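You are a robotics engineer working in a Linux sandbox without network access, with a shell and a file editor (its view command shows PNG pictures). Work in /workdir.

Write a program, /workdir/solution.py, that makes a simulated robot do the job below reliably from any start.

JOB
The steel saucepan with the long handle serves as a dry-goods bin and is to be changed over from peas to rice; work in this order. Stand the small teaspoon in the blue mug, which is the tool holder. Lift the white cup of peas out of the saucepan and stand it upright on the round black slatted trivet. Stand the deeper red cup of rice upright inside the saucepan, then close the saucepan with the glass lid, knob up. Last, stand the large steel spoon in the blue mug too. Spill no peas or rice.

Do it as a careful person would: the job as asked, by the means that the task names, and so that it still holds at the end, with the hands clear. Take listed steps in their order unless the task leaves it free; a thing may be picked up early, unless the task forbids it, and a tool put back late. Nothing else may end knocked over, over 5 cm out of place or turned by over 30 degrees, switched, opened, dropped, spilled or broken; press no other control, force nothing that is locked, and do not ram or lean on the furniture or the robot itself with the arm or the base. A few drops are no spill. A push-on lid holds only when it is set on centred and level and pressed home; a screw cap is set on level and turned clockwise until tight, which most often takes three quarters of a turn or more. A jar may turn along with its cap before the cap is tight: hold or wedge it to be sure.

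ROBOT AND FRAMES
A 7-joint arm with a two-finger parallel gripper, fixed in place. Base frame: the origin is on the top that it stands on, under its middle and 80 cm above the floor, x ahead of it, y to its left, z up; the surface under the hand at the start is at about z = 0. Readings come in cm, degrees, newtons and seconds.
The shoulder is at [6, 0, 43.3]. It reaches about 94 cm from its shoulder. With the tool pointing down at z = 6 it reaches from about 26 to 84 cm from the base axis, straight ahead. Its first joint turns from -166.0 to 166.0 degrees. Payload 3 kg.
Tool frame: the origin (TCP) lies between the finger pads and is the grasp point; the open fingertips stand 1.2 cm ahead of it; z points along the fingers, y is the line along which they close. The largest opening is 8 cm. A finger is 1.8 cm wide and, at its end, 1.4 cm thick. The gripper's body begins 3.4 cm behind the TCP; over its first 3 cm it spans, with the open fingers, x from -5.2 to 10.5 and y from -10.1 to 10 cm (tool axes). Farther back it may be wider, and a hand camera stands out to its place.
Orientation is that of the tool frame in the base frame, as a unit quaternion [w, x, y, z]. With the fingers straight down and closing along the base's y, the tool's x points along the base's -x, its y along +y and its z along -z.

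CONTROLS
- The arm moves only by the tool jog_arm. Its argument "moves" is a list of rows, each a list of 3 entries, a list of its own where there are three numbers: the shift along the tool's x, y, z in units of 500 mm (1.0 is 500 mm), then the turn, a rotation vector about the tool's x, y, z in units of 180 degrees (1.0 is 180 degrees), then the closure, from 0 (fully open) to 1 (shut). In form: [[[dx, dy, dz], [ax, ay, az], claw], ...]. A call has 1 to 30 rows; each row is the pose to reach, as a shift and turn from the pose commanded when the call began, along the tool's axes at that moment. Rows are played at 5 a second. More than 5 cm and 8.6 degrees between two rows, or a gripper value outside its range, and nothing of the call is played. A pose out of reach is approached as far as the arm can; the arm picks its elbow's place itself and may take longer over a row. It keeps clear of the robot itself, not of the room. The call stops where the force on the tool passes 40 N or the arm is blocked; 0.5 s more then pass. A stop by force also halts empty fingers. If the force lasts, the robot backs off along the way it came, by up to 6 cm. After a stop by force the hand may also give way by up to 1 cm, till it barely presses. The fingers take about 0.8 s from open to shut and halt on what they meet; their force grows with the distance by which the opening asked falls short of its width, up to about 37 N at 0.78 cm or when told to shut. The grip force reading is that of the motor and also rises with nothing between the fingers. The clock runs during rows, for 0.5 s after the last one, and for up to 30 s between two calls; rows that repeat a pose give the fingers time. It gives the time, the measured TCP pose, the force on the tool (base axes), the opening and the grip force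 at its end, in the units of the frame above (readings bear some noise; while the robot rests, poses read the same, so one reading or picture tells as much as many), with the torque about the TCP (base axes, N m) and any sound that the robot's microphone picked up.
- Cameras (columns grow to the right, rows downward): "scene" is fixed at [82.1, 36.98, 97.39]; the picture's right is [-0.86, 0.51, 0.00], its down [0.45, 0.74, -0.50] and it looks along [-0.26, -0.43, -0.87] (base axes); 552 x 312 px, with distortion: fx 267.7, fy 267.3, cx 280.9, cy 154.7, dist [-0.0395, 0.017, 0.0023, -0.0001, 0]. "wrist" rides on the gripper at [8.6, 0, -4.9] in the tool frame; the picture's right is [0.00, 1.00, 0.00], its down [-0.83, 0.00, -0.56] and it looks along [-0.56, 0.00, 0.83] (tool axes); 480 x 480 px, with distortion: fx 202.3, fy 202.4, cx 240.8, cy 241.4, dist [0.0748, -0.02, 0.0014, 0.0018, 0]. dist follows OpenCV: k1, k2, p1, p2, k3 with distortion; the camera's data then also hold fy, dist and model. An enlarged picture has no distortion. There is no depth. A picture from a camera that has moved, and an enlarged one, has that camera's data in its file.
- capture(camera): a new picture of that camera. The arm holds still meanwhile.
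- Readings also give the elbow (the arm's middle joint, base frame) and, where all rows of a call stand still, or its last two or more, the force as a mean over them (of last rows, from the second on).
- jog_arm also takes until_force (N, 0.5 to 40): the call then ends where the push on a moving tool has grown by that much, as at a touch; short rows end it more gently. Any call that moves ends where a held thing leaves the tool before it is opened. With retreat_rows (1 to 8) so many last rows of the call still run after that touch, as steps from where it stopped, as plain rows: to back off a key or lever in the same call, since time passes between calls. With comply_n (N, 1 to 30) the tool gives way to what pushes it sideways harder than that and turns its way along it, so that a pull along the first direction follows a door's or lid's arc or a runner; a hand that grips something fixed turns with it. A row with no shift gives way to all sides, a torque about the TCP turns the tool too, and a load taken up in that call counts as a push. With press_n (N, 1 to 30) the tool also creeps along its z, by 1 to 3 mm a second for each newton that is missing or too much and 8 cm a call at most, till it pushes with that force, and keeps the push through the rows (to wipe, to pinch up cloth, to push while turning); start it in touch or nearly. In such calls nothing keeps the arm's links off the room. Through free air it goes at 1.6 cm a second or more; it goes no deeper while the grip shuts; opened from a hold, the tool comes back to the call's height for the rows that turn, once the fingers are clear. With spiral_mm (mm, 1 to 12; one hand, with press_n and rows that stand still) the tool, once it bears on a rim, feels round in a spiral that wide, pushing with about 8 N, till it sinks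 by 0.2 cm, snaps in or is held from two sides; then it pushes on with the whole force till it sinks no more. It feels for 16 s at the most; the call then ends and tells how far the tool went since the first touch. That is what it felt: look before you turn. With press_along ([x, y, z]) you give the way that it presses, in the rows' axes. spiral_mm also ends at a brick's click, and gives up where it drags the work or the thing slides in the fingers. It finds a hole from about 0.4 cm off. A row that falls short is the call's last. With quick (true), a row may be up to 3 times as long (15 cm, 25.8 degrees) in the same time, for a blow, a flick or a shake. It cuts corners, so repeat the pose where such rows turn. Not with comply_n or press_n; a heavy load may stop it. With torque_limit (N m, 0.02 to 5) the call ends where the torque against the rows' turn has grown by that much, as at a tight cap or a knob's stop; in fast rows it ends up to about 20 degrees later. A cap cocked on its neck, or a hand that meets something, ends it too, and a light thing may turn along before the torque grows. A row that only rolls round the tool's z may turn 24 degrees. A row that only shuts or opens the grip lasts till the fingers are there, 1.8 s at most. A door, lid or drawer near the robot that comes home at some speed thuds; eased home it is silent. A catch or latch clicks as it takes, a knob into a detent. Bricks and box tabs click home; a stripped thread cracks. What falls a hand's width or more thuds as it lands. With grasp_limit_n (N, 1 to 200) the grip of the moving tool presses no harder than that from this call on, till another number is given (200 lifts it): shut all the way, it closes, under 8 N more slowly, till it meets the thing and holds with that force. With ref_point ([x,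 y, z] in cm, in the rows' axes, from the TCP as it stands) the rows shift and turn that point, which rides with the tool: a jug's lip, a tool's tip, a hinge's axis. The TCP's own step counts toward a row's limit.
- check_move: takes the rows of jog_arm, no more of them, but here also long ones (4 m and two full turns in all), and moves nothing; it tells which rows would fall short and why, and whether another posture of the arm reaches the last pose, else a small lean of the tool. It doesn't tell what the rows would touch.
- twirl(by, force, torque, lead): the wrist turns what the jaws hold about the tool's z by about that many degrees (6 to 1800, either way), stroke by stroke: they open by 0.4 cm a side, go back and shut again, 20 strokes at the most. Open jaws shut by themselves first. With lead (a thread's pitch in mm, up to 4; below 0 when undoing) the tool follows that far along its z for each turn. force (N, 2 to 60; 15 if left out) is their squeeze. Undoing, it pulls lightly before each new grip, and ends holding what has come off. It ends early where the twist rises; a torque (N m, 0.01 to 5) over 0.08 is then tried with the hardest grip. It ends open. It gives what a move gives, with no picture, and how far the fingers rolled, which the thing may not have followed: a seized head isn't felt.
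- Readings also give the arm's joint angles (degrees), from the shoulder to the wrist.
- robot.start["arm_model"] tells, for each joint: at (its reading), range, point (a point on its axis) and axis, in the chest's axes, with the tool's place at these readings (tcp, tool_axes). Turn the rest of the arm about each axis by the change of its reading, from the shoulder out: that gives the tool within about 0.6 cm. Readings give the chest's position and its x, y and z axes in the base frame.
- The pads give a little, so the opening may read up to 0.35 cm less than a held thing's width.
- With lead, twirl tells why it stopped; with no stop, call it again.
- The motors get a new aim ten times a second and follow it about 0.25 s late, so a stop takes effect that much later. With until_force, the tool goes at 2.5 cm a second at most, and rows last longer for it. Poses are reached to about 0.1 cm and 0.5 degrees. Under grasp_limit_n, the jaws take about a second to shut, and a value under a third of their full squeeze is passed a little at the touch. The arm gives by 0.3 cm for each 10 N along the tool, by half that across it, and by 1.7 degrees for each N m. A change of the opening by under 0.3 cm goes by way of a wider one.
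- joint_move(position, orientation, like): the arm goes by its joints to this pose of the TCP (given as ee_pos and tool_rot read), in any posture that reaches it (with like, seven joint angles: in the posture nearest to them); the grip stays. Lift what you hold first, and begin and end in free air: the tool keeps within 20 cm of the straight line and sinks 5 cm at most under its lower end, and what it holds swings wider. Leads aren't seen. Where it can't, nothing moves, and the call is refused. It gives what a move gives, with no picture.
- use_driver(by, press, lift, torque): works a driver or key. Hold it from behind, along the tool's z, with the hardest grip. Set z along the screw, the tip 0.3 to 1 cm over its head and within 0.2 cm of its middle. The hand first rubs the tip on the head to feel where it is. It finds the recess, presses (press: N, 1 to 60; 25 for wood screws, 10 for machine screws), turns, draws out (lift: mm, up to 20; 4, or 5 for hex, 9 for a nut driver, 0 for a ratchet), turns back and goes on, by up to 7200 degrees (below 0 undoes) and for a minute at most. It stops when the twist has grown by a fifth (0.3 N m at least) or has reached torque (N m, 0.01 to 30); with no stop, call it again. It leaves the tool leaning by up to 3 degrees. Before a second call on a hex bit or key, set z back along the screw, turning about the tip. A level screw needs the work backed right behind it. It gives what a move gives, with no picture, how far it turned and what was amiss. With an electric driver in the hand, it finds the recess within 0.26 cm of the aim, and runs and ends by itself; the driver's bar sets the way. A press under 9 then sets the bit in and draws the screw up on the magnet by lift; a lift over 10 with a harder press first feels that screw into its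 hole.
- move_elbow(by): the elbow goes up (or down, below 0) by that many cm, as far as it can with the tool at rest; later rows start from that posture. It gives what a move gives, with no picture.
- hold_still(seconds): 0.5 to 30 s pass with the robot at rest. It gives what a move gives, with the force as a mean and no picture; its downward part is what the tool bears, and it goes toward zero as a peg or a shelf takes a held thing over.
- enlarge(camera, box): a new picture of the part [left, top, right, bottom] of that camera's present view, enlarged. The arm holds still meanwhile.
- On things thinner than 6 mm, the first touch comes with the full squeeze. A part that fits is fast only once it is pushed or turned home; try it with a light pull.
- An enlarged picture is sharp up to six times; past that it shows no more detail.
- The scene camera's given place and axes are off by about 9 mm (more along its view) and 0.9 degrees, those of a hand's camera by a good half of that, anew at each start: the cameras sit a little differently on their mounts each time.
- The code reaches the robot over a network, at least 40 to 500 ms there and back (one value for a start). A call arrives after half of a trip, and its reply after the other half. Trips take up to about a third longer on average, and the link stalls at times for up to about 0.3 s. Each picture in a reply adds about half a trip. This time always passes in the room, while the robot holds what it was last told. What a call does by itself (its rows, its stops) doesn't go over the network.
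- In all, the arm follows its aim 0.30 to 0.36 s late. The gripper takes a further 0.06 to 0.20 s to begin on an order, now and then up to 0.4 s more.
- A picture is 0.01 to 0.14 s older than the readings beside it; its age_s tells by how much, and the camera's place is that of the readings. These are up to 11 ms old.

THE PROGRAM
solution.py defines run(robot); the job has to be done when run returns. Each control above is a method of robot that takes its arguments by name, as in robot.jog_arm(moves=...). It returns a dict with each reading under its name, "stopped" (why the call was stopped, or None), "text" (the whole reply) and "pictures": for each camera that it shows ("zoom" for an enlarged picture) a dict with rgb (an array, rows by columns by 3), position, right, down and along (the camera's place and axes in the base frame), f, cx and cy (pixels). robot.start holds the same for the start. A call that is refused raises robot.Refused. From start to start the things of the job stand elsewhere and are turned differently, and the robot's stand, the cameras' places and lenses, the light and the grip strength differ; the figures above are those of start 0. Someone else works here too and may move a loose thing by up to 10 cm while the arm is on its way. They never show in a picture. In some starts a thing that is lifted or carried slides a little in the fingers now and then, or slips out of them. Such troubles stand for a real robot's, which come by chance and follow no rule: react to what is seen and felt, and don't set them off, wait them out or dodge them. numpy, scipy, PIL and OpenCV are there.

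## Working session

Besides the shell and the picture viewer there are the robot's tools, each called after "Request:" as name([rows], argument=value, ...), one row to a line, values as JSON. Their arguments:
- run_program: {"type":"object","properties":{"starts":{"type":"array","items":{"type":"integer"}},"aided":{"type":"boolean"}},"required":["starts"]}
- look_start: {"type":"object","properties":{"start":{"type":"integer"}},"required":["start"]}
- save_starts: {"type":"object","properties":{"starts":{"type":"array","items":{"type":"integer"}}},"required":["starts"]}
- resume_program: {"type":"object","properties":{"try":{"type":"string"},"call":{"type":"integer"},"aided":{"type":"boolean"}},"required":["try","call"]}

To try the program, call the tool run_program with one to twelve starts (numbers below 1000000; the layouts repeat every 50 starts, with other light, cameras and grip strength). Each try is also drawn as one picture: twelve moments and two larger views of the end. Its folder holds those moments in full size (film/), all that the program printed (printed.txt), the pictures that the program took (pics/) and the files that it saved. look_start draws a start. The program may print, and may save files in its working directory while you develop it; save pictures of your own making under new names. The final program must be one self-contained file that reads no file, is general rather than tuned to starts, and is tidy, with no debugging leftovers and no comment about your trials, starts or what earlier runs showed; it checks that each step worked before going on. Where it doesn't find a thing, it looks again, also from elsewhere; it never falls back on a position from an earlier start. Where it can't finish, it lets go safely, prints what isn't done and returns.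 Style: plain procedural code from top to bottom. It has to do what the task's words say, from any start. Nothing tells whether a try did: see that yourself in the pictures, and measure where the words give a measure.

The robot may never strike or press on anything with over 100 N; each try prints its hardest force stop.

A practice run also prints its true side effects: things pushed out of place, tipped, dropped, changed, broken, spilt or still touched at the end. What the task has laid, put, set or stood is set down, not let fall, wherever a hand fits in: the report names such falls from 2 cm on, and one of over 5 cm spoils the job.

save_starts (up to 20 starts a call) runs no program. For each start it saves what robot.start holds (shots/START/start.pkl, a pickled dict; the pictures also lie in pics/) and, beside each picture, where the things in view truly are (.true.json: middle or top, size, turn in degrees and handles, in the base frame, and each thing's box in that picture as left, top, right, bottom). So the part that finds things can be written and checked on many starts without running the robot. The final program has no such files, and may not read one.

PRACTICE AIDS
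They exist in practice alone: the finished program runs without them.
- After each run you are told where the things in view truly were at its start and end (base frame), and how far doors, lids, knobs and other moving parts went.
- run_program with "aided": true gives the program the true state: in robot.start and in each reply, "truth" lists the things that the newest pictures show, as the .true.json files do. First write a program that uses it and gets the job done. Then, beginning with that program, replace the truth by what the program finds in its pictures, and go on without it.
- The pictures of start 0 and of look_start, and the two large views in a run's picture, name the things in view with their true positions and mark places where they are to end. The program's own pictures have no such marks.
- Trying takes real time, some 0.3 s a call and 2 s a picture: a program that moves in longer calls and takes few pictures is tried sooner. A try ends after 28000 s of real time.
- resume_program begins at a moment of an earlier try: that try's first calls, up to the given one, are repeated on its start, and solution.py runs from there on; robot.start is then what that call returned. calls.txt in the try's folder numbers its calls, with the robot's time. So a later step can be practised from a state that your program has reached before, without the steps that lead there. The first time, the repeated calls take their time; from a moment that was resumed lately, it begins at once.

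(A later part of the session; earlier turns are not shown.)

```bash
cd /workdir; cat dev/parts/1_geometry.py dev/parts/2_vision.py
```

```text
"""Change a saucepan over from peas to rice.

Lengths are in cm, angles in degrees, forces in N. A tool pose is [x, y, z, yaw, lean, roll]: the tool points down
with its camera opposite to the bearing of the yaw; the lean swings its fingers towards that bearing, the roll to
the left of it. The spot of a thing is [x, y, z of its foot, yaw].
"""
from itertools import product, tee
from types import SimpleNamespace

import cv2
import numpy as np
from scipy.optimize import least_squares
from scipy.spatial.transform import Rotation


class Trouble(Exception):
    """A step of the job could not be done."""


# ---------------------------------------------------------------- geometry

DOWN = np.diag([-1.0, 1.0, -1.0])
UP = np.array([0.0, 0.0, 1.0])


def unit(angle):
    """The level unit vector(s) of that bearing."""
    angle = np.radians(angle)
    return np.stack([np.cos(angle), np.sin(angle), np.zeros_like(angle)], -1)


def bearing(vector):
    return np.degrees(np.arctan2(vector[..., 1], vector[..., 0]))


def span(vector):
    """The level length of the vector(s)."""
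    return np.hypot(vector[..., 0], vector[..., 1])


def wrap(angle):
    return (angle + 180.0) % 360.0 - 180.0


def turning(axis, angle):
    return Rotation.from_rotvec(np.multiply(axis, angle), degrees=True).as_matrix()


def pose(place, yaw, lean=0.0, roll=0.0):
    return np.array([*place[:3], yaw, lean, roll], float)


def shifted(tool, shift):
    return tool + np.r_[shift, 0.0, 0.0, 0.0]


def axes(tool):
    """The tool's x, y and z axes as the columns of a matrix."""
    return turning(UP, tool[3]) @ turning([tool[5], -tool[4], 0.0], 1.0) @ DOWN


def pose_with_axes(place, frame, yaw_near):
    toward, tilt = bearing(frame[:, 2]), np.degrees(np.arccos(np.clip(-frame[2, 2], -1, 1)))
    yaw = bearing(turning(unit(toward + 90), tilt) @ frame @ DOWN[0])
    return pose(place, yaw_near + wrap(yaw - yaw_near), *tilt * unit(toward - yaw)[:2])


def placed(points, spots):
    """Points of a thing in the base frame, for one spot or for each of several."""
    spots = np.asarray(spots, float)[..., None, :]
    ahead, left = unit(spots[..., 3]), unit(spots[..., 3] + 90)
    return spots[..., :3] + points[:, :1] * ahead + points[:, 1:2] * left + points[:, 2:] * UP


def ring(radius, height, count=72):
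    return radius * unit(np.linspace(0, 360, count + 1)) + height * UP


def subdivided(points, parts):
    steps = np.linspace(0, len(points) - 1, parts * (len(points) - 1) + 1)
    return np.stack([np.interp(steps, np.arange(len(points)), column) for column in np.transpose(points)], -1)


# ---------------------------------------------------------------- the things of the job

SPOON_SIDE = np.array([(-9.5, 0, 0.2), (-9.4, 0.4, 0.2), (-9, 0.62, 0.2), (-7.5, 0.63, 0.15), (-6, 0.62, 0.3),
                       (-4, 0.56, 0.6), (-2, 0.47, 0.95), (0, 0.38, 1.35), (2, 0.34, 1.6), (3.3, 0.45, 1.45),
                       (4, 1.35, 1.4), (5, 1.87, 1.4), (6.2, 2.02, 1.4), (7.5, 1.8, 1.38), (8.6, 1.25, 1.35),
                       (9.3, 0.6, 1.35), (9.47, 0, 1.35)])
SPOON_EDGE = subdivided(np.vstack([SPOON_SIDE, SPOON_SIDE[-2::-1] * [1, -1, 1]]), 3)
SPOON_SCALE = {"large spoon": 1.0, "teaspoon": 0.74}
FACE_DOWN = 1.86    # the height of the large spoon's foot when it has fallen on its face
TURNED_OVER = np.array([(1, 0, -0.06), (0, -1, 0), (0, 0, -1)])
OUTLINES = {
    "pea cup": [ring(4.85, 7.4)],
    "rice cup": [ring(4.55, 8.5)],
    "mug": [ring(3.95, 9.5)],
    "saucepan": [ring(8.95, 9.2)],
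    "lid": [ring(9.05, 1.0), ring(7.85, 1.0)],
    "trivet": [ring(8.95, 1.6), ring(8.2, 1.7)],
    "large spoon": [SPOON_EDGE],
    "teaspoon": [SPOON_EDGE * SPOON_SCALE["teaspoon"]],
}
MUG_HANDLE = np.array([(5.6, 0, 7.9), (6.6, 0, 7.3), (7.2, 0, 6.2), (7.2, 0, 5), (6.6, 0, 3.8)])
COLOUR_CHANNEL = {"rice cup": 0, "pea cup": 1, "mug": 2}

# The room that each thing takes, as upright cylinders: x, y, top, radius.
SPOON_BULK = np.array([(-8.8, 0, 0.3, 0.7), (-7, 0, 0.3, 0.7), (-5, 0, 0.5, 0.7), (-3, 0, 0.9, 0.7), (-1, 0, 1.3, 0.7),
                       (1, 0, 1.6, 0.7), (3, 0, 1.8, 0.7), (5.5, 0, 1.5, 2), (7.5, 0, 1.5, 2)])
BULK = {
    "pea cup": np.array([(0, 0, 7.5, 4.8)]),
    "rice cup": np.array([(0, 0, 8.5, 4.5)]),
    "mug": np.array([(0, 0, 9.5, 4), (5.8, 0, 8.6, 2.4)]),
    "saucepan": np.array([(0, 0, 9.3, 9)]),
    "lid": np.array([(0, 0, 1.4, 9), (0, 0, 2.1, 7), (0, 0, 2.7, 5.5), (0, 0, 3.1, 4), (0, 0, 5.8, 2)]),
    "trivet": np.array([(0, 0, 1.8, 9)]),
    "large spoon": SPOON_BULK,
    "teaspoon": SPOON_BULK * SPOON_SCALE["teaspoon"],
}
PAN_FLOOR, TRIVET_TOP, LID_SEAT, MUG_FLOOR = 0.5, 1.8, 9.1, 0.7
CUP_WALLS = {"pea cup": (4.5, 6.9, 8.0), "rice cup": (4.2, 7.5, 6.5)}    # radius, height and slope where it is pinched
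KNOB_HEIGHT = 5.0
GRIP_WIDTHS = {"pea cup": (0.06, 1.2), "rice cup": (0.06, 1.2), "lid": (1.5, 4.6),
               "large spoon": (0.45, 1.7), "teaspoon": (0.45, 1.3)}


# ---------------------------------------------------------------- vision

CELL = 0.25


def mounted(view, mount):
    """Set the view's camera to its given place and axes, corrected by the mount's shift and turn."""
    given = np.stack([view.given["right"], view.given["down"], view.given["along"]], 1)
    view.place = view.given["position"] + given @ mount[:3]
    view.axes = given @ turning(mount[3:], 1.0)
    return view


def read_view(picture, mount):
    """A picture with its edges (strength, at twice the angle of the normal) and its red, green and blue parts."""
    rgb = cv2.GaussianBlur(picture["rgb"].astype(np.float32), (0, 0), 0.7)
    tone = 2 * np.sqrt(rgb + 4)
    slope = cv2.Sobel(tone, -1, 1, 0) + 1j * cv2.Sobel(tone, -1, 0, 1)
    size = np.sqrt(np.mean(abs(slope) ** 2, 2)) + 1e-6
    edges = np.mean(slope ** 2, 2) / (size * (size + 6))
    others = np.maximum(np.roll(rgb, 1, 2), np.roll(rgb, 2, 2))
    colours = rgb > np.float32([1.7, 1.2, 1.4]) * others + 4
    layers = np.dstack([edges.real, edges.imag, np.ones_like(size)]).astype(np.float32)
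    layers[440:] = 0    # the gripper's own body
    return mounted(SimpleNamespace(given=picture, layers=layers, colours=colours.astype(np.float32)), mount)


def pixels(view, points):
    """Where points show in the picture, as column + i * row."""
    seen = (points - view.place) @ view.axes
    x, y = (np.clip(seen[..., k] / np.maximum(seen[..., 2], 1e-3), -1.4, 1.4) for k in (0, 1))
    lens = view.given
    k1, k2, p1, p2, k3 = lens["dist"]
    r = x * x + y * y
    swell = 1 + r * (k1 + r * (k2 + r * k3))
    return (lens["cx"] + lens["f"] * (x * swell + 2 * p1 * x * y + p2 * (r + 2 * x * x))
            + 1j * (lens["cy"] + lens["fy"] * (y * swell + 2 * p2 * x * y + p1 * (r + 2 * y * y))))


def blank_out(view, image, points):
    """Clear the part of one of a view's images that a body with these corners covers."""
    at = pixels(view, points)
    cv2.fillConvexPoly(image, cv2.convexHull(np.int32([at.real, at.imag]).T.copy()), 0)
    return image


def sample(image, at):
    return cv2.remap(image, at.real.astype(np.float32), at.imag.astype(np.float32), cv2.INTER_LINEAR)


def agreement(views, curves):
    """How well curves (each: trials x points x 3) run along the pictures' edges, from -1 to 1 for each trial."""
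    total = count = full = 0
    for view, curve in product(views, curves):
        at = pixels(view, curve)
        found = sample(view.layers, (at[:, 1:] + at[:, :-1]) / 2)
        normal = -np.exp(2j * np.angle(np.diff(at)))
        total = total + np.sum(found[..., 0] * normal.real + found[..., 1] * normal.imag, 1)
        count = count + np.sum(found[..., 2], 1)
        full += at.shape[1]
    return total / np.maximum(count, 0.6 * full)


def climb(views, curves_of, start, steps, first=3):
    """The parameters near start whose curves agree best with the views, and that agreement."""
    best = np.array(start, float)
    for scale, count in ((1, first), (0.5, 2), (0.25, 2), (0.12, 2)):
        offsets = product(*[np.arange(-count, count + 1) * step * scale if step else [0] for step in steps])
        trials = best + np.array(list(offsets))
        scores = agreement(views, curves_of(trials))
        best = trials[scores.argmax()]
    return best, scores.max()


def outlines(name, foot):
    return [curve @ TURNED_OVER if name in SPOON_SCALE and foot else curve for curve in OUTLINES[name]]


def refine(views, name, spot, first=3):
    steps = (0.2, 0.2, 0, 1.5 if name in SPOON_SCALE else 0)
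    return climb(views, lambda spots: [placed(curve, spots) for curve in outlines(name, spot[2])], spot, steps, first)


def level_grid(centre, half, height):
    ticks = np.arange(-round(half / CELL), round(half / CELL) + 1) * CELL
    return np.stack(np.broadcast_arrays(centre[0] + ticks, centre[1] + ticks[:, None], height), -1)


def edges_from_above(views, grid):
    """The edges of all views, laid onto a level grid."""
    total = count = 0
    for view in views:
        at = pixels(view, grid)
        found = sample(view.layers, at)
        normal = np.sqrt(found[..., 0] + 1j * found[..., 1])
        per_y, per_x = np.gradient(at)
        level = np.arctan2((normal.conj() * per_y).real, (normal.conj() * per_x).real)
        total = total + abs(normal) ** 2 * np.exp(2j * level)
        count = count + found[..., 2]
    field = total / np.maximum(count, 0.6 * len(views))
    return cv2.GaussianBlur(np.dstack([field.real, field.imag]).astype(np.float32), (0, 0), 0.7)


def colour_share(views, name, grid):
    """How much of the thing's colour the views show around each cell of the grid."""
    share = np.mean([sample(view.colours, pixels(view, grid))[..., COLOUR_CHANNEL[name]] for view in views], 0)
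    return cv2.GaussianBlur(share, (0, 0), 4 / CELL)


def search(views, name, around, half, taken=()):
    """The best spot for a thing within half of a spot, and its agreement; taken lists (place, radius) to leave out."""
    curves = outlines(name, around[2])
    rim = int(span(curves[0]).max() / CELL) + 2
    grid = level_grid(around, half + rim * CELL, around[2] + curves[0][:, 2].mean())
    field = edges_from_above(views, grid)
    for place, radius in taken:
        field[span(grid - place[:3]) < radius] = 0
    grid = grid[rim:-rim, rim:-rim]
    scores, yaws = np.full(grid.shape[:2], -1, np.float32), np.zeros(grid.shape[:2])
    for yaw in range(0, 360, 4) if name in SPOON_SCALE else [around[3]]:
        stencil = np.zeros((2 * rim + 1, 2 * rim + 1, 2), np.float32)
        for curve in curves:
            curve = placed(curve, [0, 0, 0, yaw])
            column, row = np.rint((curve[1:, :2] + curve[:-1, :2]).T / 2 / CELL).astype(int) + rim
            np.add.at(stencil, (row, column), -unit(2 * bearing(np.diff(curve, axis=0)))[:, :2] / len(curve))
        match = cv2.matchTemplate(field, stencil, cv2.TM_CCORR) / len(curves)
        yaws[match > scores] = yaw
        scores = np.maximum(scores, match)
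    if name in COLOUR_CHANNEL:
        scores *= np.minimum(1, colour_share(views, name, grid - 4 * UP) / 0.1)
    fits = []
    for _ in range(4):
        cell = np.unravel_index(scores.argmax(), scores.shape)
        if scores[cell] > 0.1 or not fits:
            fits.append(refine(views, name, [*grid[cell][:2], around[2], yaws[cell]]))
        scores[span(grid - grid[cell]) < 1.5] = -1
    return max(fits, key=lambda fit: fit[1])


def calibrate(views, spots, mount, first):
    """The mount of the hand camera with which all views see the round things at the same spots."""
    sightings = []
    for view, (index, name) in product(views, enumerate(spots)):
        spot, score = refine([view], name, spots[name], first)
        if score > 0.45:
            height = spot[2] + OUTLINES[name][0][0, 2]
            sightings.append((view, index, height, pixels(view, np.r_[spot[:2], height])))

    def misses(guess):
        for view in views:
            mounted(view, guess[:6])
        centres = guess[6:].reshape(-1, 2)
        off = np.array([pixels(view, np.r_[centres[k], height]) - at for view, k, height, at in sightings])
        return np.r_[off.real, off.imag, 0.3 * guess[:6]]

    guess = np.r_[mount, np.ravel([spot[:2] for spot in spots.values()])]
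    for tolerance in (2.0, 0.5):
        guess = least_squares(misses, guess, loss="cauchy", f_scale=tolerance).x
    misses(guess)
    for spot, centre in zip(spots.values(), guess[6:].reshape(-1, 2)):
        spot[:2] = centre
    return guess[:6]
```

```bash
cd /workdir; cat dev/parts/3_arm.py dev/parts/4_find.py
```

```text
# ---------------------------------------------------------------- the arm and the room it needs

SHOULDER = np.array([6.0, 0.0, 43.3])
ARM_LENGTH, HAND_LENGTH, WRIST_OFFSET, SIDE_PIECE = 71.9, 20.7, 8.8, 8.5
FINGERTIP, HALF_PAD = 1.2, 0.9
FULL_GRIP = 200
GENTLY = dict(step=1.2, turn=4)    # the pace for a filled cup
BASE_PLATE = np.array([(-20, -13, 0), (14.8, 21.7, 10.2)])    # two corners of the robot's own mounting plate

# The hand as balls in the tool frame: x, y, z, radius.
HAND = np.array([(x, y, -3.4, 0) for x in np.linspace(-3.1, 3.1, 5) for y in np.linspace(-10.1, 10.1, 9)]
                + [(x, y, -9.3, 1.2) for x in (-3.1, 3.1) for y in np.linspace(-10.1, 10.1, 9)]
                + [(x, y, z, 0) for x in (-5.2, 7, 10.5) for y in (-4, 0, 4) for z in (-3.4, -9)]
                + [(0, 0, z, 5.5) for z in (-13, -18, -24)])


def outward(place):
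    return bearing(place[:3] - SHOULDER)


def distance(place):
    return span(place[:3] - SHOULDER)


def wrist_yaw(yaw, place):
    """The same yaw, counted from the middle of the range that the wrist has at that place."""
    return outward(place) + 45 + wrap(yaw - outward(place) - 45)


def wrist_places(tool, swivels):
    """The wrist, and the side piece of the forearm beside it, when swivelled about the hand from nearest to the shoulder."""
    along = axes(tool)[:, 2]
    top = tool[:3] - HAND_LENGTH * along
    left = np.cross(SHOULDER - top, along)
    left = turning(np.outer(swivels, along), 1.0) @ left / np.linalg.norm(left)
    wrists = top + WRIST_OFFSET * np.cross(along, left)
    return wrists, wrists - SIDE_PIECE * left


def slack(tool):
    """How much farther the arm could stretch than a pose needs."""
    return ARM_LENGTH - np.linalg.norm(wrist_places(tool, [0])[0] - SHOULDER)


def in_reach(*poses, spare=0.4, wrist_turn=158):
    return all(slack(tool) > spare and abs(tool[3] - outward(tool) - 45) < wrist_turn for tool in poses)


def obstacles(job, without=()):
    """The cylinders of all things that stand or lie about."""
    rows = [np.c_[placed(BULK[name][:, :3], spot), BULK[name][:, 3]]
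            for name, spot in job.spots.items() if name not in without and name != job.held]
    if job.in_mug and "mug" not in without:
        rows.append([[*job.spots["mug"][:2], 20 * SPOON_SCALE[job.in_mug[-1]], 5.5]])
    return np.vstack(rows)


def gap(balls, cylinders):
    beside = np.maximum(span(balls[:, None] - cylinders) - cylinders[:, 3], 0)
    above = np.maximum(balls[:, None, 2] - cylinders[:, 2], 0)
    return np.min(np.hypot(beside, above) - balls[:, 3:])


def plate_gap(balls):
    return np.min(np.linalg.norm(balls[:, :3] - np.clip(balls[:, :3], *BASE_PLATE), axis=1) - balls[:, 3])


def free_room(balls, cylinders):
    """How near balls come to the cylinders, the counter or the robot's plate."""
    return min(gap(balls, cylinders), np.min(balls[:, 2] - balls[:, 3]), plate_gap(balls))


def carried(balls, tool):
    return np.c_[tool[:3] + balls[:, :3] @ axes(tool).T, balls[:, 3]]


def forearm(tool):
    """Wrist and forearm as balls, in every posture that the arm may choose for a pose."""
    wrists, sides = wrist_places(tool, np.arange(-100, 101, 20))
    stretch = np.linalg.norm(wrists - SHOULDER, axis=1)
    possible = stretch < max(ARM_LENGTH, stretch.min() + 0.8)
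    ends = np.vstack([wrists[possible], sides[possible]])
    return np.c_[np.vstack([ends, ends + 0.15 * (SHOULDER - ends)]), np.full(2 * len(ends), 5.2)]


def clearance(job, poses, opening=0.0, touching=()):
    """How near hand, wrist and forearm come to anything at these poses. The fingers may meet what touching names."""
    everything, untouched = obstacles(job), obstacles(job, touching)
    fingers = np.array([(0, side * (opening / 2 + out), z, 1) for side in (-1, 1) for out, z in ((0.6, 0.2), (1.4, -2.4))])
    least = np.inf
    for tool in poses:
        body = np.vstack([carried(HAND, tool), forearm(tool)])
        least = min(least, free_room(body, everything), gap(carried(fingers, tool), untouched))
    return least


def between(start, stops, step, turn):
    """Poses from start through the stops, no farther apart than step and turn."""
    path = []
    for stop in stops:
        change = stop - start
        count = max(np.linalg.norm(change[:3]) / step, (abs(change[3]) + np.hypot(*change[4:])) / turn, 0.5)
        path += list(np.linspace(start, stop, int(np.ceil(count - 1e-6)) + 1)[1:])
        start = stop
    return path


def as_rows(job, path):
    """Poses as rows of a call; the rotation vectors run on past half a turn without a jump."""
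    frame, rows, last = axes(job.tool), [], np.zeros(3)
    for tool in path:
        turn = Rotation.from_matrix(frame.T @ axes(tool)).as_rotvec() / np.pi
        last = min(turn, turn * (1 - 2 / max(np.linalg.norm(turn), 1e-6)), key=lambda way: np.linalg.norm(way - last))
        rows.append([((tool[:3] - job.tool[:3]) @ frame / 50).tolist(), last.tolist(), 1 - job.opening / 8])
    return rows


def note(job, reply, yaw_near):
    w, x, y, z = reply["tool_rot"]
    job.reply = reply
    job.tool = pose_with_axes(reply["ee_pos"], Rotation.from_quat([x, y, z, w]).as_matrix(), yaw_near)


def jog(job, *stops, step=3.8, turn=7.5, rest=1, **options):
    """Move through the poses; False if a force or the arm's reach ended the move."""
    path = list(stops) or [job.tool]
    while path:
        path = between(job.tool, path, step, turn)
        part, path = path[:20], path[20:]
        note(job, job.robot.jog_arm(moves=as_rows(job, part + part[-1:] * (0 if path else rest)), **options), part[-1][3])
        if job.held and not holds(job):
            lost, job.held = job.held, None
            raise Trouble(f"the fingers have lost the {lost}")
        if "left the tool" in str(job.reply["stopped"]):    # it is still there, and has only shifted
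            path = part[1 + np.linalg.norm(part - job.tool, axis=1).argmin():] + path
        elif job.reply["stopped"] or "out of reach" in job.reply["text"]:
            return False
    return True


def go(job, *stops, **options):
    if not jog(job, *stops, **options):
        raise Trouble(f"the arm was held up ({job.reply['stopped'] or 'out of reach'})")


def touch(job, stop, force, step=0.15):
    """Feel towards a pose; True if something was met on the way."""
    return not jog(job, stop, step=step, until_force=force) and bool(job.reply["stopped"])


def grip(job, force=FULL_GRIP):
    job.opening = 0.0
    jog(job, rest=3, grasp_limit_n=force)


def holds(job):
    least, most = GRIP_WIDTHS[job.held]
    return least < job.reply["grip_width"] < most and job.reply["finger_force"] > 0.45


def release(job, opening):
    job.held, job.load, job.opening = None, None, opening
    jog(job, rest=3, grasp_limit_n=FULL_GRIP)


def withdraw(job, shift):
    """Take the fingers out of a narrow place, then open them and rise."""
    jog(job, shifted(job.tool, shift), step=1)
    job.opening = 8.0
    jog(job, shifted(job.tool, 8 * UP))


def load_room(job, poses):
    """How near what the hand holds comes to anything at these poses."""
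    return free_room(np.vstack([carried(job.load, tool) for tool in poses]), obstacles(job)) if job.held else np.inf


def route(job, goal):
    """The lowest way up, across and down to a pose on which the hand and what it holds stay clear."""
    lowest = max(job.tool[2], goal[2])
    for height in np.arange(lowest, max(lowest, 40) + 1, 3):
        first, last = (shifted(tool, (height - tool[2]) * UP) for tool in (job.tool, goal))
        stops = [first] + between(first, [last], 15, 30)
        stops = [shifted(tool, min(0, slack(tool) - 1) * unit(outward(tool))) for tool in stops]
        across = stops[:1] + between(stops[0], stops[1:], 3, 12)
        if min(clearance(job, across, 8), load_room(job, across)) > 2:
            break
    return stops + [goal]


def arm_can(job, stops):
    """Ask the robot whether its joints allow the way through these poses."""
    reply = job.robot.check_move(moves=as_rows(job, between(job.tool, stops, 25, 40)[:30]))
    return "every row is in reach" in reply["text"]


def travel(job, goal):
    if np.linalg.norm(goal[:3] - job.tool[:3]) < 2 and np.abs(goal[3:] - job.tool[3:]).max() < 8:
        go(job, goal)
    else:
        go(job, *route(job, goal), **(GENTLY if job.held in CUP_WALLS else {}))
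        note(job, job.robot.move_elbow(by=30), goal[3])


def straighten_arm(job):
    """Near its base the arm may fold up or wind its shoulder round; unwind it high over the counter."""
    joints = job.reply["joint angles"]
    if not job.held and (max(abs(joints[2]), abs(joints[4])) > 50 or joints[3] > 168):
        jog(job, shifted(job.tool, max(0, 40 - job.tool[2]) * UP + max(0, 42 - distance(job.tool)) * unit(outward(job.tool))))
        home = pose(50 * unit(job.edge[3] - 90) + 42 * UP, job.edge[3] - 45)
        x, y, z, w = Rotation.from_matrix(axes(home)).as_quat().tolist()
        like = [job.edge[3] - 90, 10, 0, 110, 0, 60, -45]
        note(job, job.robot.joint_move(position=home[:3].tolist(), orientation=[w, x, y, z], like=like), home[3])


def choose(job, plans):
    """Of (cost, poses), the poses of the cheapest that the arm can travel to and follow; None if there is none."""
    for _, poses in sorted(plans, key=lambda plan: plan[0])[:25]:
        if arm_can(job, route(job, poses[0]) + poses[1:]):
            return poses
    return None


def effort(job, tool):
    """A cost for a pose: leaning the hand, and turning it from where it is."""
    return np.hypot(*tool[4:]) / 20 + abs(tool[3] - job.tool[3]) / 300


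# ---------------------------------------------------------------- finding things

SEEN = 0.42     # the agreement from which a thing counts as found

# The heights at which the foot of each thing may be.
FEET = {"pea cup": (0, PAN_FLOOR, TRIVET_TOP), "rice cup": (0, PAN_FLOOR), "lid": (0, LID_SEAT), "mug": (0,), "trivet": (0,),
        "saucepan": (0,), **{name: (0, FACE_DOWN * scale) for name, scale in SPOON_SCALE.items()}}

# Distance from the base, bearing, height, yaw and lean (camera up) of the poses that overlook the counter.
OVERLOOKS = [(58, 18, 42, -90, 12), (48, 15, 43, 0, 14), (50, -10, 43, 0, 14),
             (62, -8, 42, 90, 15), (52, 0, 42, 180, 25), (74, 8, 38, 180, 42)]


def look(job):
    """A view of the hand camera, without the parts that the fingers or a held cup hide."""
    view = read_view(job.robot.capture(camera="wrist")["pictures"]["wrist"], job.mount)
    finger = np.array([(x, job.reply["grip_width"] / 2 + y, z, 0) for x in (-1.1, 1.1)
                       for y, z in ((-0.1, 1.3), (1.6, 1.3), (-0.1, -3), (3, -3))])
    for balls in [finger, finger * [1, -1, 1, 1]] + ([job.load] if job.held in CUP_WALLS else []):
        blank_out(view, view.layers, carried(balls, job.tool)[:, :3])
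    return view


def overlook(job, heading, stations):
    views = []
    for radius, side, height, yaw, lean in stations:
        jog(job, pose(radius * unit(heading + side) + height * UP, heading + side + yaw, -lean))
        views.append(look(job))
    return views


def coloured_spot(views, name, around):
    grid = level_grid(around, 55, 4.5)
    share = colour_share(views, name, grid)
    return np.r_[grid[np.unravel_index(share.argmax(), share.shape)][:2], 0, 0]


def taken_by_others(job, name):
    """The places where other things would mislead the search for this one."""
    alike = {"lid": ["trivet"], "trivet": ["lid"], "pea cup": ["rice cup", "mug"], "rice cup": ["mug"]}
    others = ["lid", "trivet", "saucepan", *SPOON_SCALE] if name in SPOON_SCALE else alike.get(name, [])
    return [(placed(cylinder[None, :3], job.spots[other])[0], cylinder[3] + 0.3)
            for other in others if other not in (name, job.held) and other in job.spots for cylinder in BULK[other]]


def counter_edge(views, spots):
    """The counter's front edge, which runs past the trivet and the lid: a point on it and the bearing across it."""
    middle = (spots["trivet"][:3] + spots["lid"][:3]) / 2
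    across = bearing(spots["lid"] - spots["trivet"]) + 90
    if unit(across) @ (middle - spots["saucepan"][:3]) < 0:
        across += 180
    line = np.linspace([0, -35, 0], [0, 35, 0], 60)
    (offset, across), score = climb(
        views, lambda trials: [placed(line, np.c_[middle + trials[:, :1] * unit(trials[:, 1]), trials[:, 1]])],
        [14, across], (0.35, 0.6), 34)
    return np.r_[middle + offset * unit(across), across], score


def handle_bearing(views, mug):
    """The way that the mug's handle points."""
    trials = np.array([[*mug[:3], yaw] for yaw in range(0, 360, 4)])
    body = placed(np.vstack([ring(4.4, 0), ring(4.4, 9.5)]), mug)
    blue = [sample(blank_out(view, view.colours.copy(), body), pixels(view, placed(MUG_HANDLE, trials))) for view in views]
    return trials[np.mean(blue, (0, 2))[:, COLOUR_CHANNEL["mug"]].argmax(), 3]


def depth(job, places):
    """How far places lie in from the counter's front edge."""
    return (job.edge[:3] - places[..., :3]) @ unit(job.edge[3])


def read_survey(job, views, middle):
    """Find all things and the hand camera's true mount; returns the names of what stayed doubtful."""
    job.spots = spots = {name: coloured_spot(views, name, middle) for name in COLOUR_CHANNEL}
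    spots["saucepan"] = spots["pea cup"].copy()
    spots["pea cup"][2] = PAN_FLOOR
    job.mount = calibrate(views, spots, job.mount, 18)
    first = search(views, "trivet", middle, 60)[0]
    second = search(views, "trivet", middle, 60, [(first, 10)])[0]
    slats = [np.linalg.norm(edges_from_above(views, level_grid(spot, 5, TRIVET_TOP)).mean((0, 1))) for spot in (first, second)]
    spots["trivet"], spots["lid"] = (first, second) if slats[0] > slats[1] else (second, first)
    job.mount = calibrate(views, spots, job.mount, 7)
    spots["mug"][3] = handle_bearing(views, spots["mug"])
    scores = {name: max(refine([view], name, spot)[1] for view in views) for name, spot in spots.items()}
    job.edge, scores["counter's edge"] = counter_edge(views, spots)
    for name in SPOON_SCALE:
        spots[name], scores[name] = search(views, name, middle, 42, taken_by_others(job, name))
    return [name for name, score in scores.items() if score < 0.9 * SEEN]


def survey(job):
    scene = job.robot.start["pictures"]["scene"]
    watched = scene["position"] - scene["along"] * scene["position"][2] / scene["along"][2]
    go(job, shifted(job.tool, (43 - job.tool[2]) * UP))
    views = overlook(job, bearing(watched) - 10, OVERLOOKS[1:2])
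    job.heading = bearing(coloured_spot(views + [read_view(scene, np.zeros(6))], "pea cup", watched)) + 10
    for swing in (0, 14, -14):
        doubtful = read_survey(job, overlook(job, job.heading + swing, OVERLOOKS), np.r_[65 * unit(job.heading), 0])
        if not doubtful:
            return
    raise Trouble("not found: " + ", ".join(doubtful))


def viewpoints(job, place, away):
    """Plans for poses that have a place in the middle of the picture, best from a side other than those in away."""
    tilts = [job.grasp[0][4:]] if job.held in CUP_WALLS else [(lean, 0) for lean in (-40, -20, 0, 20)]
    plans = []
    for yaw, (lean, roll), far in product(range(-90, 181, 45), tilts, (30, 40, 52)):
        tool = pose(place, outward(place) + yaw, lean, roll)
        tool[:3] -= axes(tool) @ ([8.6, 0, -4.9] + far * np.array([-0.45, 0, 0.89]))
        if (tool[2] > 20 and distance(tool) > 32 and depth(job, tool) < 42 and in_reach(tool, spare=2)
                and min(clearance(job, [tool], 8), load_room(job, [tool])) > 2):
            near = sum(max(0, 25 - np.linalg.norm(tool[:3] - other[:3])) for other in away)
            plans.append((far / 10 + abs(lean + 25) / 25 + near / 4 + abs(tool[3] - job.tool[3]) / 300, [tool]))
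    return plans


def sight(job, views, name, half, feet, least=SEEN):
    """Search the views for a thing with its foot at one of those heights, and note where it is."""
    around = job.spots[name]
    fits = [search(views, name, np.r_[around[:2], foot, around[3]], half, taken_by_others(job, name)) for foot in feet]
    spot, score = max(fits, key=lambda fit: fit[1])
    if score > least:
        job.spots[name] = spot
    return score > least


def locate(job, name):
    """Find a thing near where it was last seen; failing that, look from elsewhere and farther around."""
    if not sight(job, [look(job)], name, 12, FEET[name] if name in SPOON_SCALE else job.spots[name][2:3]):
        look_around_for(job, name)


def look_around_for(job, name):
    stood, views = [job.tool], []
    for half in (20, 30, 45, 45):
        straighten_arm(job)
        poses = choose(job, viewpoints(job, job.spots[name][:3], stood))
        if poses:
            travel(job, poses[0])
            stood.append(job.tool)
            views.append(look(job))
            if sight(job, views[-1:], name, half, FEET[name]) or sight(job, views, name, half, FEET[name]):
                return
    raise Trouble(f"the {name} is not to be seen")


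def review(job):
    """Look at all things again, since any of them may have been moved into the way."""
    travel(job, pose(50 * unit(job.heading) + 43 * UP, job.heading))
    views = overlook(job, job.heading, OVERLOOKS[1:])
    for name, spot in list(job.spots.items()):
        sight(job, views, name, 12, spot[2:3])
    job.spots["mug"][3] = handle_bearing(views, job.spots["mug"])


def check_unmoved(job, name):
    """A last look from close by, before the hand acts on where a thing was seen."""
    views, spot = [look(job)], job.spots[name]
    found, score = search(views, name, spot, 11, taken_by_others(job, name))
    if span(found - spot) > 1 and score > refine(views, name, spot)[1] + 0.18:
        job.spots[name] = found if score > SEEN else spot
        raise Trouble(f"the {name} has moved")


def line_up(job, name, planner, *details):
    """Go to the first pose of a plan, look at the thing from there and plan anew, until the thing stays where it was seen."""
    for _ in range(4):
        poses, before = planner(job, *details), job.spots[name]
        if poses is None:
            look_around_for(job, name)
            break
        travel(job, poses[0])
        locate(job, name)
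        change = job.spots[name] - before
        nudged = [(0, [shifted(tool, change[:3]) for tool in poses])] if np.all(abs(change) < (0.25, 0.25, 0.1, 1.5)) else []
        poses = span(change) < 1.5 and (planner(job, *details) or choose(job, nudged))
        if poses:
            travel(job, poses[0])
            return poses
    raise Trouble(f"the hand finds no way to the {name}")
```

```bash
cd /workdir; cat dev/parts/5_skills.py
```

```text
# ---------------------------------------------------------------- cups and lid: take and set down

HOVER = 10 * UP


def lower(job, goal):
    """Go down into a narrow place, and stop at anything that is in the way."""
    if not jog(job, goal, step=1.5, until_force=5) and job.tool[2] > goal[2] + 0.5:
        raise Trouble("something is in the hand's way")


def front_bias(job, tool):
    """A cost for a hand that reaches in behind the things, where the stove and the kitchen's other things stand."""
    return depth(job, carried(HAND, tool)).max() / 10


def plan_cup_pinch(job, name):
    radius, height, slope = CUP_WALLS[name]
    plans = []
    for side, flip in product(job.edge[3] + np.arange(-60, 61, 15), (-1, 1)):
        place = job.spots[name][:3] + radius * unit(side) + height * UP
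        tool = pose(place, wrist_yaw(side + 90 * flip, place), 0, slope * flip)
        if in_reach(tool):
            room = clearance(job, [tool], 2.2, [name, "saucepan"] if name == "pea cup" else [name])
            towards_lid = -unit(tool[3]) @ unit(bearing(job.spots["lid"] - job.spots["trivet"]))
            if room > 0.2:
                plans.append((front_bias(job, tool) - min(room, 2) - towards_lid, [shifted(tool, HOVER), tool]))
    return choose(job, plans)


def plan_knob_grasp(job):
    place = job.spots["lid"][:3] + KNOB_HEIGHT * UP
    plans = []
    for yaw, lean in product(outward(place) + np.arange(-90, 181, 30), (0, 12, 22, 30, 36, 42)):
        tool = pose(place, yaw, -lean)
        if in_reach(tool) and clearance(job, [tool], 7, ["lid"]) > 0.6:
            plans.append((effort(job, tool), [shifted(tool, HOVER), tool]))
    return choose(job, plans)


def take(job, name, poses, opening):
    """Close on a cup or on the lid at the last of the poses, and lift it a little."""
    job.opening = opening
    go(job, poses[0], rest=3, grasp_limit_n=FULL_GRIP)
    lower(job, poses[-1])
    check_unmoved(job, name)
    grip(job)
    top, radius = BULK[name][0, 2:]
    hull = placed(np.vstack([ring(radius, 0, 24), ring(radius, top, 24)]), job.spots[name])
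    across = axes(job.tool)[:, 0]    # the fingers centre the thing only along the line on which they close
    job.held, job.grasp = name, (shifted(poses[-1], across * (across @ (job.tool - poses[-1])[:3])), job.spots[name])
    job.load = np.c_[(hull - poses[-1][:3]) @ axes(poses[-1]), np.zeros(len(hull))]
    go(job, shifted(job.tool, 2 * UP), step=0.5)


def standing_place(job, support):
    """The place nearest to the middle of the support where the held thing is clear of the robot's plate."""
    for far, way in product(np.arange(0, 5.1, 0.25), range(0, 360, 15)):
        place = job.spots[support][:3] + far * unit(way)
        if plate_gap(np.array([[*place, BULK[job.held][0, 3]]])) > 0.6:
            return place
    raise Trouble(f"there is no room on the {support}")


def plan_set_down(job, support, height, above):
    """Poses that stand the held thing, as level as it was taken, at that height on the support."""
    grasp, spot = job.grasp
    foot, plans = standing_place(job, support) + height * UP, []
    for swing in range(-180, 180, 15):
        place = foot + turning(UP, swing) @ (grasp[:3] - spot[:3])
        tool = pose(place, wrist_yaw(grasp[3] + swing, place), *grasp[4:])
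        room = clearance(job, [tool], job.reply["grip_width"] + 2, [support, "rice cup"]) if in_reach(tool) else 0
        if room > 0.2:
            cost = effort(job, tool) + front_bias(job, tool) / 3 - min(room, 2) + max(0, 30 - span(place)) / 5
            plans.append((cost, [shifted(tool, above * UP), tool]))
    return choose(job, plans)


def set_down(job, support, height, above, opening):
    name = job.held
    _, goal = line_up(job, support, plan_set_down, support, height, above)
    lower(job, shifted(goal, 1.5 * UP))
    check_unmoved(job, support)
    if not touch(job, shifted(goal, -1.2 * UP), 4):
        raise Trouble(f"the {support} is not under the {name}")
    job.spots[name] = np.r_[standing_place(job, support)[:2], height, 0]
    release(job, opening)
    withdraw(job, 4 * UP)


def stands_on(job, name, support, height, within):
    return span(job.spots[name] - job.spots[support]) < within and job.spots[name][2] == height


def move_cup(job, name, support, height, above):
    if job.held != name:
        take(job, name, line_up(job, name, plan_cup_pinch, name), 2.2)
    set_down(job, support, height, above, 2.0)
    locate(job, name)
    if not stands_on(job, name, support, height, 5.5):
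        raise Trouble(f"the {name} does not stand squarely on the {support}")


# ---------------------------------------------------------------- sliding things along the counter

LEANS = (25, 18, 34, 40, 45)    # of a hand that reaches out with its fingertips


def fingertip_pose(point, yaw, lean):
    """The pose, camera up by the lean, in which the lowest edge of the fingertips is at a point."""
    tool = pose(point, yaw, -lean)
    return shifted(tool, -axes(tool) @ [-HALF_PAD * np.sign(lean), 0, FINGERTIP])


def level(job, stops):
    """The same poses at the tool's present height."""
    return [shifted(stop, (job.tool[2] - stop[2]) * UP) for stop in stops]


def drag(job, name, force, planner, *details):
    """Press the shut fingertips onto a thing and slide it."""
    hover, start, end = line_up(job, name, planner, *details)
    job.opening = 0.0
    go(job, hover, rest=3, grasp_limit_n=FULL_GRIP)
    lower(job, shifted(start, 1.5 * UP))
    check_unmoved(job, name)
    if touch(job, shifted(start, -1.0 * UP), 2):
        press = dict(press_n=force, press_along=(-UP @ axes(job.tool)).tolist())
        jog(job, rest=5, **press)
        jog(job, *level(job, [end]), step=0.6, turn=2.5, rest=2, **press)
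        job.spots[name] = job.spots[name] + np.r_[(end - start)[:2] / 2, 0, 0]
    withdraw(job, 3 * UP)
    locate(job, name)


def plan_lid_drag(job):
    lid = job.spots["lid"]
    plans = []
    for aside, lean, goal in product((0, -15, 15, -30, 30), (30, 26, 36, 42), (81, 83, 84.5, 88)):
        pull = outward(lid) + 180 + aside
        shift = (distance(lid) - goal) / np.cos(np.radians(aside)) * unit(pull)
        start = fingertip_pose(lid[:3] + 8.45 * unit(pull) + 1.15 * UP, wrist_yaw(pull - aside / 2, lid), lean)
        slide = between(start, [shifted(start, shift)], 2, 8)
        rims = np.array([(*(lid[:3] + tool[:3] - start[:3]), 9) for tool in slide])
        if distance(lid) > goal + 1 and in_reach(start) and 7 < depth(job, rims[-1]) < 18.5:
            room = clearance(job, [start] + slide, 0, ["lid"])
            crowded = max(0, 0.5 - gap(rims, obstacles(job, ["lid"])))
            if room > 0.3:
                cost = abs(aside) / 15 + abs(lean - 31) / 12 + goal / 3 + 3 * crowded
                plans.append((cost, [shifted(start, HOVER), start, slide[-1]]))
    return choose(job, plans)


# ---------------------------------------------------------------- spoons

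PINCH = {"teaspoon": 3.2, "large spoon": 4.2}    # how far from the end of its handle a spoon is pinched
LIGHT_PINCH = {"teaspoon": 3.8, "large spoon": 5.0}    # the force up to which it swings between the pads
HINGE = 58    # the angle to which it is raised
PRESS_POINTS = np.array([(6.2, 0, 1.4), (-6.5, 0, 0.3), (8.9, 0, 1.2)])    # bowl, handle and tip, the surest first


def section(name):
    """The width of a lying spoon, and the height of its edges, at the rear of the pads, where they bear on it."""
    length, half, top = SPOON_SIDE.T * SPOON_SCALE[name]
    at = length[0] + PINCH[name] - HALF_PAD
    return 1.95 * np.interp(at, length, half), np.interp(at, length, top) - 0.1


def pinch_plans(job, name, spot, margin=0.0, sides=(-1, 1)):
    """Plans to pinch the handle of a spoon at that spot, with the bowl on either side of the hand (1: the camera's)."""
    place = placed(np.array([[PINCH[name] - 9.5 * SPOON_SCALE[name], 0, FINGERTIP - spot[2]]]), spot)[0]
    inward = depth(job, np.array([place, place - 4 * unit(spot[3])])).min()    # should it slip, it skids handle first
    plans = []
    for rank, side in enumerate(sides):
        tool = pose(place, wrist_yaw(spot[3] + 90 + 90 * side, place))
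        swung = [pose(place, tool[3] + way * 8 * margin) for way in (-1, 1)]
        if in_reach(*swung, spare=0.4 + margin) and inward > 1.5 + margin:
            room = clearance(job, [tool], section(name)[0] + 1.2, [name])
            if room > 0.5 + margin / 2:
                plans.append((rank - min(room, 3) / 2, [shifted(tool, HOVER), tool]))
    return plans


def plan_pinch(job, name):
    return choose(job, pinch_plans(job, name, job.spots[name]))


def spoon_room(job, name, spot, without=()):
    """How near a spoon lying at that spot comes to other things, and to the two edges of the free strip of the counter."""
    balls = np.c_[placed(BULK[name][:, :3], spot) * [1, 1, 0], BULK[name][:, 3]]
    inward = depth(job, balls)
    return np.array([gap(balls, obstacles(job, [name, *without])), inward.min() - 1, 25 - inward.max()])


def slid(spot, point, slide):
    """A spot or a pose after a turn about a point and a shift; the slide is [x, y, z, turn]."""
    return np.r_[point + slide[:3] + turning(UP, slide[3]) @ (spot[:3] - point), spot[3] + slide[3], spot[4:]]


def apart(spot, other):
    """A measure for the shift and the turn between two spots."""
    return span(spot - other) + abs(wrap(spot[3] - other[3])) / 2


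def spots_around(spot):
    return [spot + np.r_[turning(UP, outward(spot)) @ [ahead, left, 0], turn]
            for ahead, left, turn in product(range(-26, 15, 2), range(-14, 15, 2), range(-90, 91, 30))]


def ways_to_press(job, name, point):
    """The poses in which the fingertips can press on a lying spoon at that point."""
    tools = [fingertip_pose(point, wrist_yaw(job.spots[name][3] + yaw, point), lean)
             for yaw, lean in product(range(0, 360, 15), (0, -18, *LEANS)) if depth(job, point) > 0.8]
    return [tool for tool in tools if in_reach(tool, spare=0.2) and clearance(job, [tool], 0, [name]) > 0.4]


def slide_plans(job, name, starts, point, slide):
    """Plans for the hand to make a slide from any of those starts."""
    plans = []
    for start in starts:
        end = slid(start, point, slide)
        if in_reach(end, spare=0.2) and clearance(job, [end], 0, [name]) > 0.4:
            room = clearance(job, between(start, [end], 3, 15), 0, [name])
            askew = abs(np.sin(np.radians(start[3] - job.spots[name][3])))
            if room > 0.4:
                plans.append((effort(job, start) + askew - min(room, 2), [shifted(start, HOVER), start, end]))
    return plans


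def plan_slide(job, name, goals):
    """Poses that slide a spoon to the first of those spots that it can be slid to."""
    spot = job.spots[name]
    least = np.minimum(0.6, spoon_room(job, name, spot) - 0.2)
    for press, untried in zip(PRESS_POINTS[:, None] * SPOON_SCALE[name] - spot[2] * UP, tee(goals, len(PRESS_POINTS))):
        point = placed(press, spot)[0]
        starts = ways_to_press(job, name, point)
        for goal in untried if starts else ():
            slide = np.r_[placed(press, goal)[0] - point, wrap(goal[3] - spot[3])]
            way = (slid(spot, point, part * slide) for part in np.linspace(1, 0.1, 10))
            if all(all(spoon_room(job, name, passed) > least) for passed in way):
                poses = choose(job, slide_plans(job, name, starts, point, slide))
                if poses:
                    return poses
    return None


def plan_slide_to_pinch(job, name):
    """The shortest slide that brings a spoon to where its handle can be pinched."""
    spots = sorted(spots_around(job.spots[name]), key=lambda spot: apart(spot, job.spots[name]))
    goals = (spot for margin, spot in product((1.5, 0.5), spots[1:])
             if min(spoon_room(job, name, spot)) > margin / 2 and pinch_plans(job, name, spot, margin))
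    return plan_slide(job, name, goals)


def plan_slide_aside(job, name):
    """The slide that takes the large spoon out of the way between the robot and another thing."""
    spot, way = job.spots["large spoon"], job.spots[name][:3] - 10 * unit(outward(job.spots[name]))
    spots = np.array([spot] + spots_around(spot))
    room = np.minimum(10, span(placed(SPOON_BULK[:, :3], spots) - way).min(1))
    order = np.argsort([apart(goal, spot) / 10 for goal in spots] - room)
    return plan_slide(job, "large spoon", spots[order[room[order] > room[0] + 2]])


def held_points(job, points):
    """Points of the held spoon in the tool frame, once it has swung about the rear of the pads."""
    height, foot = section(job.held)[1], job.spots[job.held][2]
    along = points[:, 0] + 9.5 * SPOON_SCALE[job.held] - PINCH[job.held] + HALF_PAD
    above = (points[:, 2] - height) * (-1 if foot else 1)
    cos, sin, _ = unit(HINGE)
    return np.c_[job.side * (along * cos + above * sin - HALF_PAD), points[:, 1],
                 FINGERTIP - height - foot / 2 + along * sin - above * cos]


def pinch_lightly(job, name, low):
    """Press a spoon flat, then close on its edges so lightly that it can swing in the fingers."""
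    width = 0.93 * section(name)[0]
    touch(job, low, 3)
    go(job, shifted(job.tool, 0.6 * UP), step=0.2)
    job.opening = width + 1.3
    jog(job, rest=2)
    touch(job, shifted(low, -0.6 * UP), 2)
    down = job.tool[2] < low[2] + 0.4
    if job.spots[name][2]:    # a spoon on its face has its handle in the air
        go(job, shifted(job.tool, job.spots[name][2] / 2 * UP))
    for tried in range(12 if down else 0):
        job.opening = width
        jog(job, rest=3)
        force = job.reply["finger_force"]
        if 2 - tried / 15 < force < LIGHT_PINCH[name] + tried / 8:
            return
        job.opening, width = width + 1, width + (min(force - 3, 5) / 80 if force > 0.6 else -0.05)
        jog(job, rest=2)
    release(job, width + 1.3)
    raise Trouble(f"the fingers get no hold on the {name}")


def tighten(job):
    """Turn a light pinch into a firm grip. From so narrow an opening the gripper does not heed every order."""
    for force in (10, 13, 16):
        grip(job, force)
        if job.reply["finger_force"] > 8:
            grip(job)
            return
    lay_down(job)
    raise Trouble("the fingers do not tighten")


def take_spoon(job, name):
    """Pinch the handle, raise it with the bowl left on the counter, and hold the spoon fast at that angle."""
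    for _ in range(5):
        if plan_pinch(job, name):
            break
        if name == "teaspoon" and not plan_slide_to_pinch(job, name):
            drag(job, "large spoon", 4, plan_slide_aside, name)
        else:
            drag(job, name, 4, plan_slide_to_pinch, name)
    hover, low = line_up(job, name, plan_pinch, name)
    job.opening = 0.0
    go(job, hover, rest=3, grasp_limit_n=FULL_GRIP)
    lower(job, shifted(low, (1.2 + job.spots[name][2]) * UP))
    check_unmoved(job, name)
    pinch_lightly(job, name, low)
    job.held, job.side = name, 1 if abs(wrap(low[3] - job.spots[name][3])) > 90 else -1
    job.load = np.c_[held_points(job, BULK[name][:, :3] * [1, 1, 0.5]), BULK[name][:, 3]]
    rise = held_points(job, OUTLINES[name][0])[:, 2].max() - FINGERTIP - job.spots[name][2] / 2
    go(job, shifted(job.tool, rise * UP), step=0.8, rest=3)
    tighten(job)
    go(job, shifted(job.tool, 2 * UP))


def plan_lay_down(job):
    """Poses that lay the held spoon on a free spot, where it can be taken anew."""
    name, plans = job.held, []
    for far, inward, turn in product(range(46, 76, 3), (7, 11, 15, 19), range(0, 360, 30)):
        place = SHOULDER * [1, 1, 0] + far * unit(job.edge[3] - 90)
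        spot = np.r_[place + (depth(job, place) - inward) * unit(job.edge[3]), job.edge[3] + turn]
        room = min(*spoon_room(job, name, spot), 72 - distance(placed(SPOON_SIDE * SPOON_SCALE[name], spot)).max())
        if room < 1 or not pinch_plans(job, name, spot, 1.5, [-1]):
            continue
        for cost, (_, low) in pinch_plans(job, name, spot, 0.5, [job.side]):
            start = pose(low, low[3], -8 * job.side)
            start[2] -= np.min(held_points(job, OUTLINES[name][0]) @ axes(start)[2]) + low[2]
            plans.append((cost - min(room, 4) + effort(job, start), [shifted(start, 3 * UP), start, low]))
    return choose(job, plans)


def lay_down(job):
    name, poses = job.held, plan_lay_down(job)
    if poses is None:
        raise Trouble(f"there is no room to lay the {name} down")
    above, start, low = poses
    travel(job, above)
    touch(job, start, 4, 0.5)
    grip(job, 1)
    yaw = low[3] + 90 + 90 * job.side
    job.held, job.spots[name] = None, np.r_[low[:2] + (9.5 * SPOON_SCALE[name] - PINCH[name]) * unit(yaw)[:2], 0, yaw]
    jog(job, shifted(low, 0.4 * UP), step=0.8, turn=3, until_force=10)
    release(job, job.reply["grip_width"] + 1.2)
    withdraw(job, 3 * UP)
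    locate(job, name)


def plan_into_mug(job):
    """Poses to see the mug from, over it and just under its floor, with the held spoon leaning back a little.

    A last one, deeper still, only makes sure that no joint comes near its end.
    """
    mug = job.spots["mug"]
    tip = held_points(job, SPOON_SIDE[-1:] * SPOON_SCALE[job.held])[0]
    slant = np.degrees(np.arctan2(job.side * tip[0], tip[2] - FINGERTIP))
    plans = []
    for swing, tilt in product(range(-90, 91, 15), (4, 8, 12, 16, 20)):
        heading = outward(mug) + swing
        tool = pose(mug, wrist_yaw(heading + 90 - 90 * job.side, mug), job.side * (slant + tilt))
        ahead = 1.0 if job.in_mug else tilt / 7 - 2
        aside = 0.7 * np.sin(2.1 * job.attempt) * len(job.in_mug)
        tool[:3] += ahead * unit(heading) + aside * unit(heading + 90) + MUG_FLOOR * UP - axes(tool) @ tip
        above, below = shifted(tool, (11 + 5 * len(job.in_mug)) * UP), shifted(tool, -1.2 * UP)
        if in_reach(tool, below) and clearance(job, [tool], 3, ["mug"]) > 0.5:
            back = shifted(above, -8 * (job.side > 0) * unit(heading))
            plans.append((abs(swing) / 30 + abs(tilt - 7) / 4, [back, above, below, shifted(below, -1.5 * UP)]))
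    return choose(job, plans)


def lower_into_mug(job, above, below):
    try:
        landed = touch(job, below, 2, 0.4) and job.tool[2] < below[2] + 2.7
    except Trouble:    # it has slipped out right over the mug, and a look will tell where it went
        return
    if not landed:
        go(job, shifted(job.tool, (above[2] - job.tool[2]) * UP), step=1.5)
        raise Trouble(f"the {job.held} does not go down onto the mug's floor")
    check_unmoved(job, "mug")


def stand_spoon(job, name):
    if job.held and (job.attempt % 3 == 2 or not plan_into_mug(job)):
        lay_down(job)
    if not job.held:
        take_spoon(job, name)
    _, above, below, _ = line_up(job, "mug", plan_into_mug)
    go(job, above)
    lower_into_mug(job, above, below)
    release(job, 3.0)
    withdraw(job, -4 * axes(job.tool)[:, 2])
    job.spots[name] = job.spots["mug"]
    if sight(job, [look(job)], name, 16, FEET[name], SEEN + 0.13):
        raise Trouble(f"the {name} has fallen beside the mug")
    job.in_mug.append(name)
    del job.spots[name]
```

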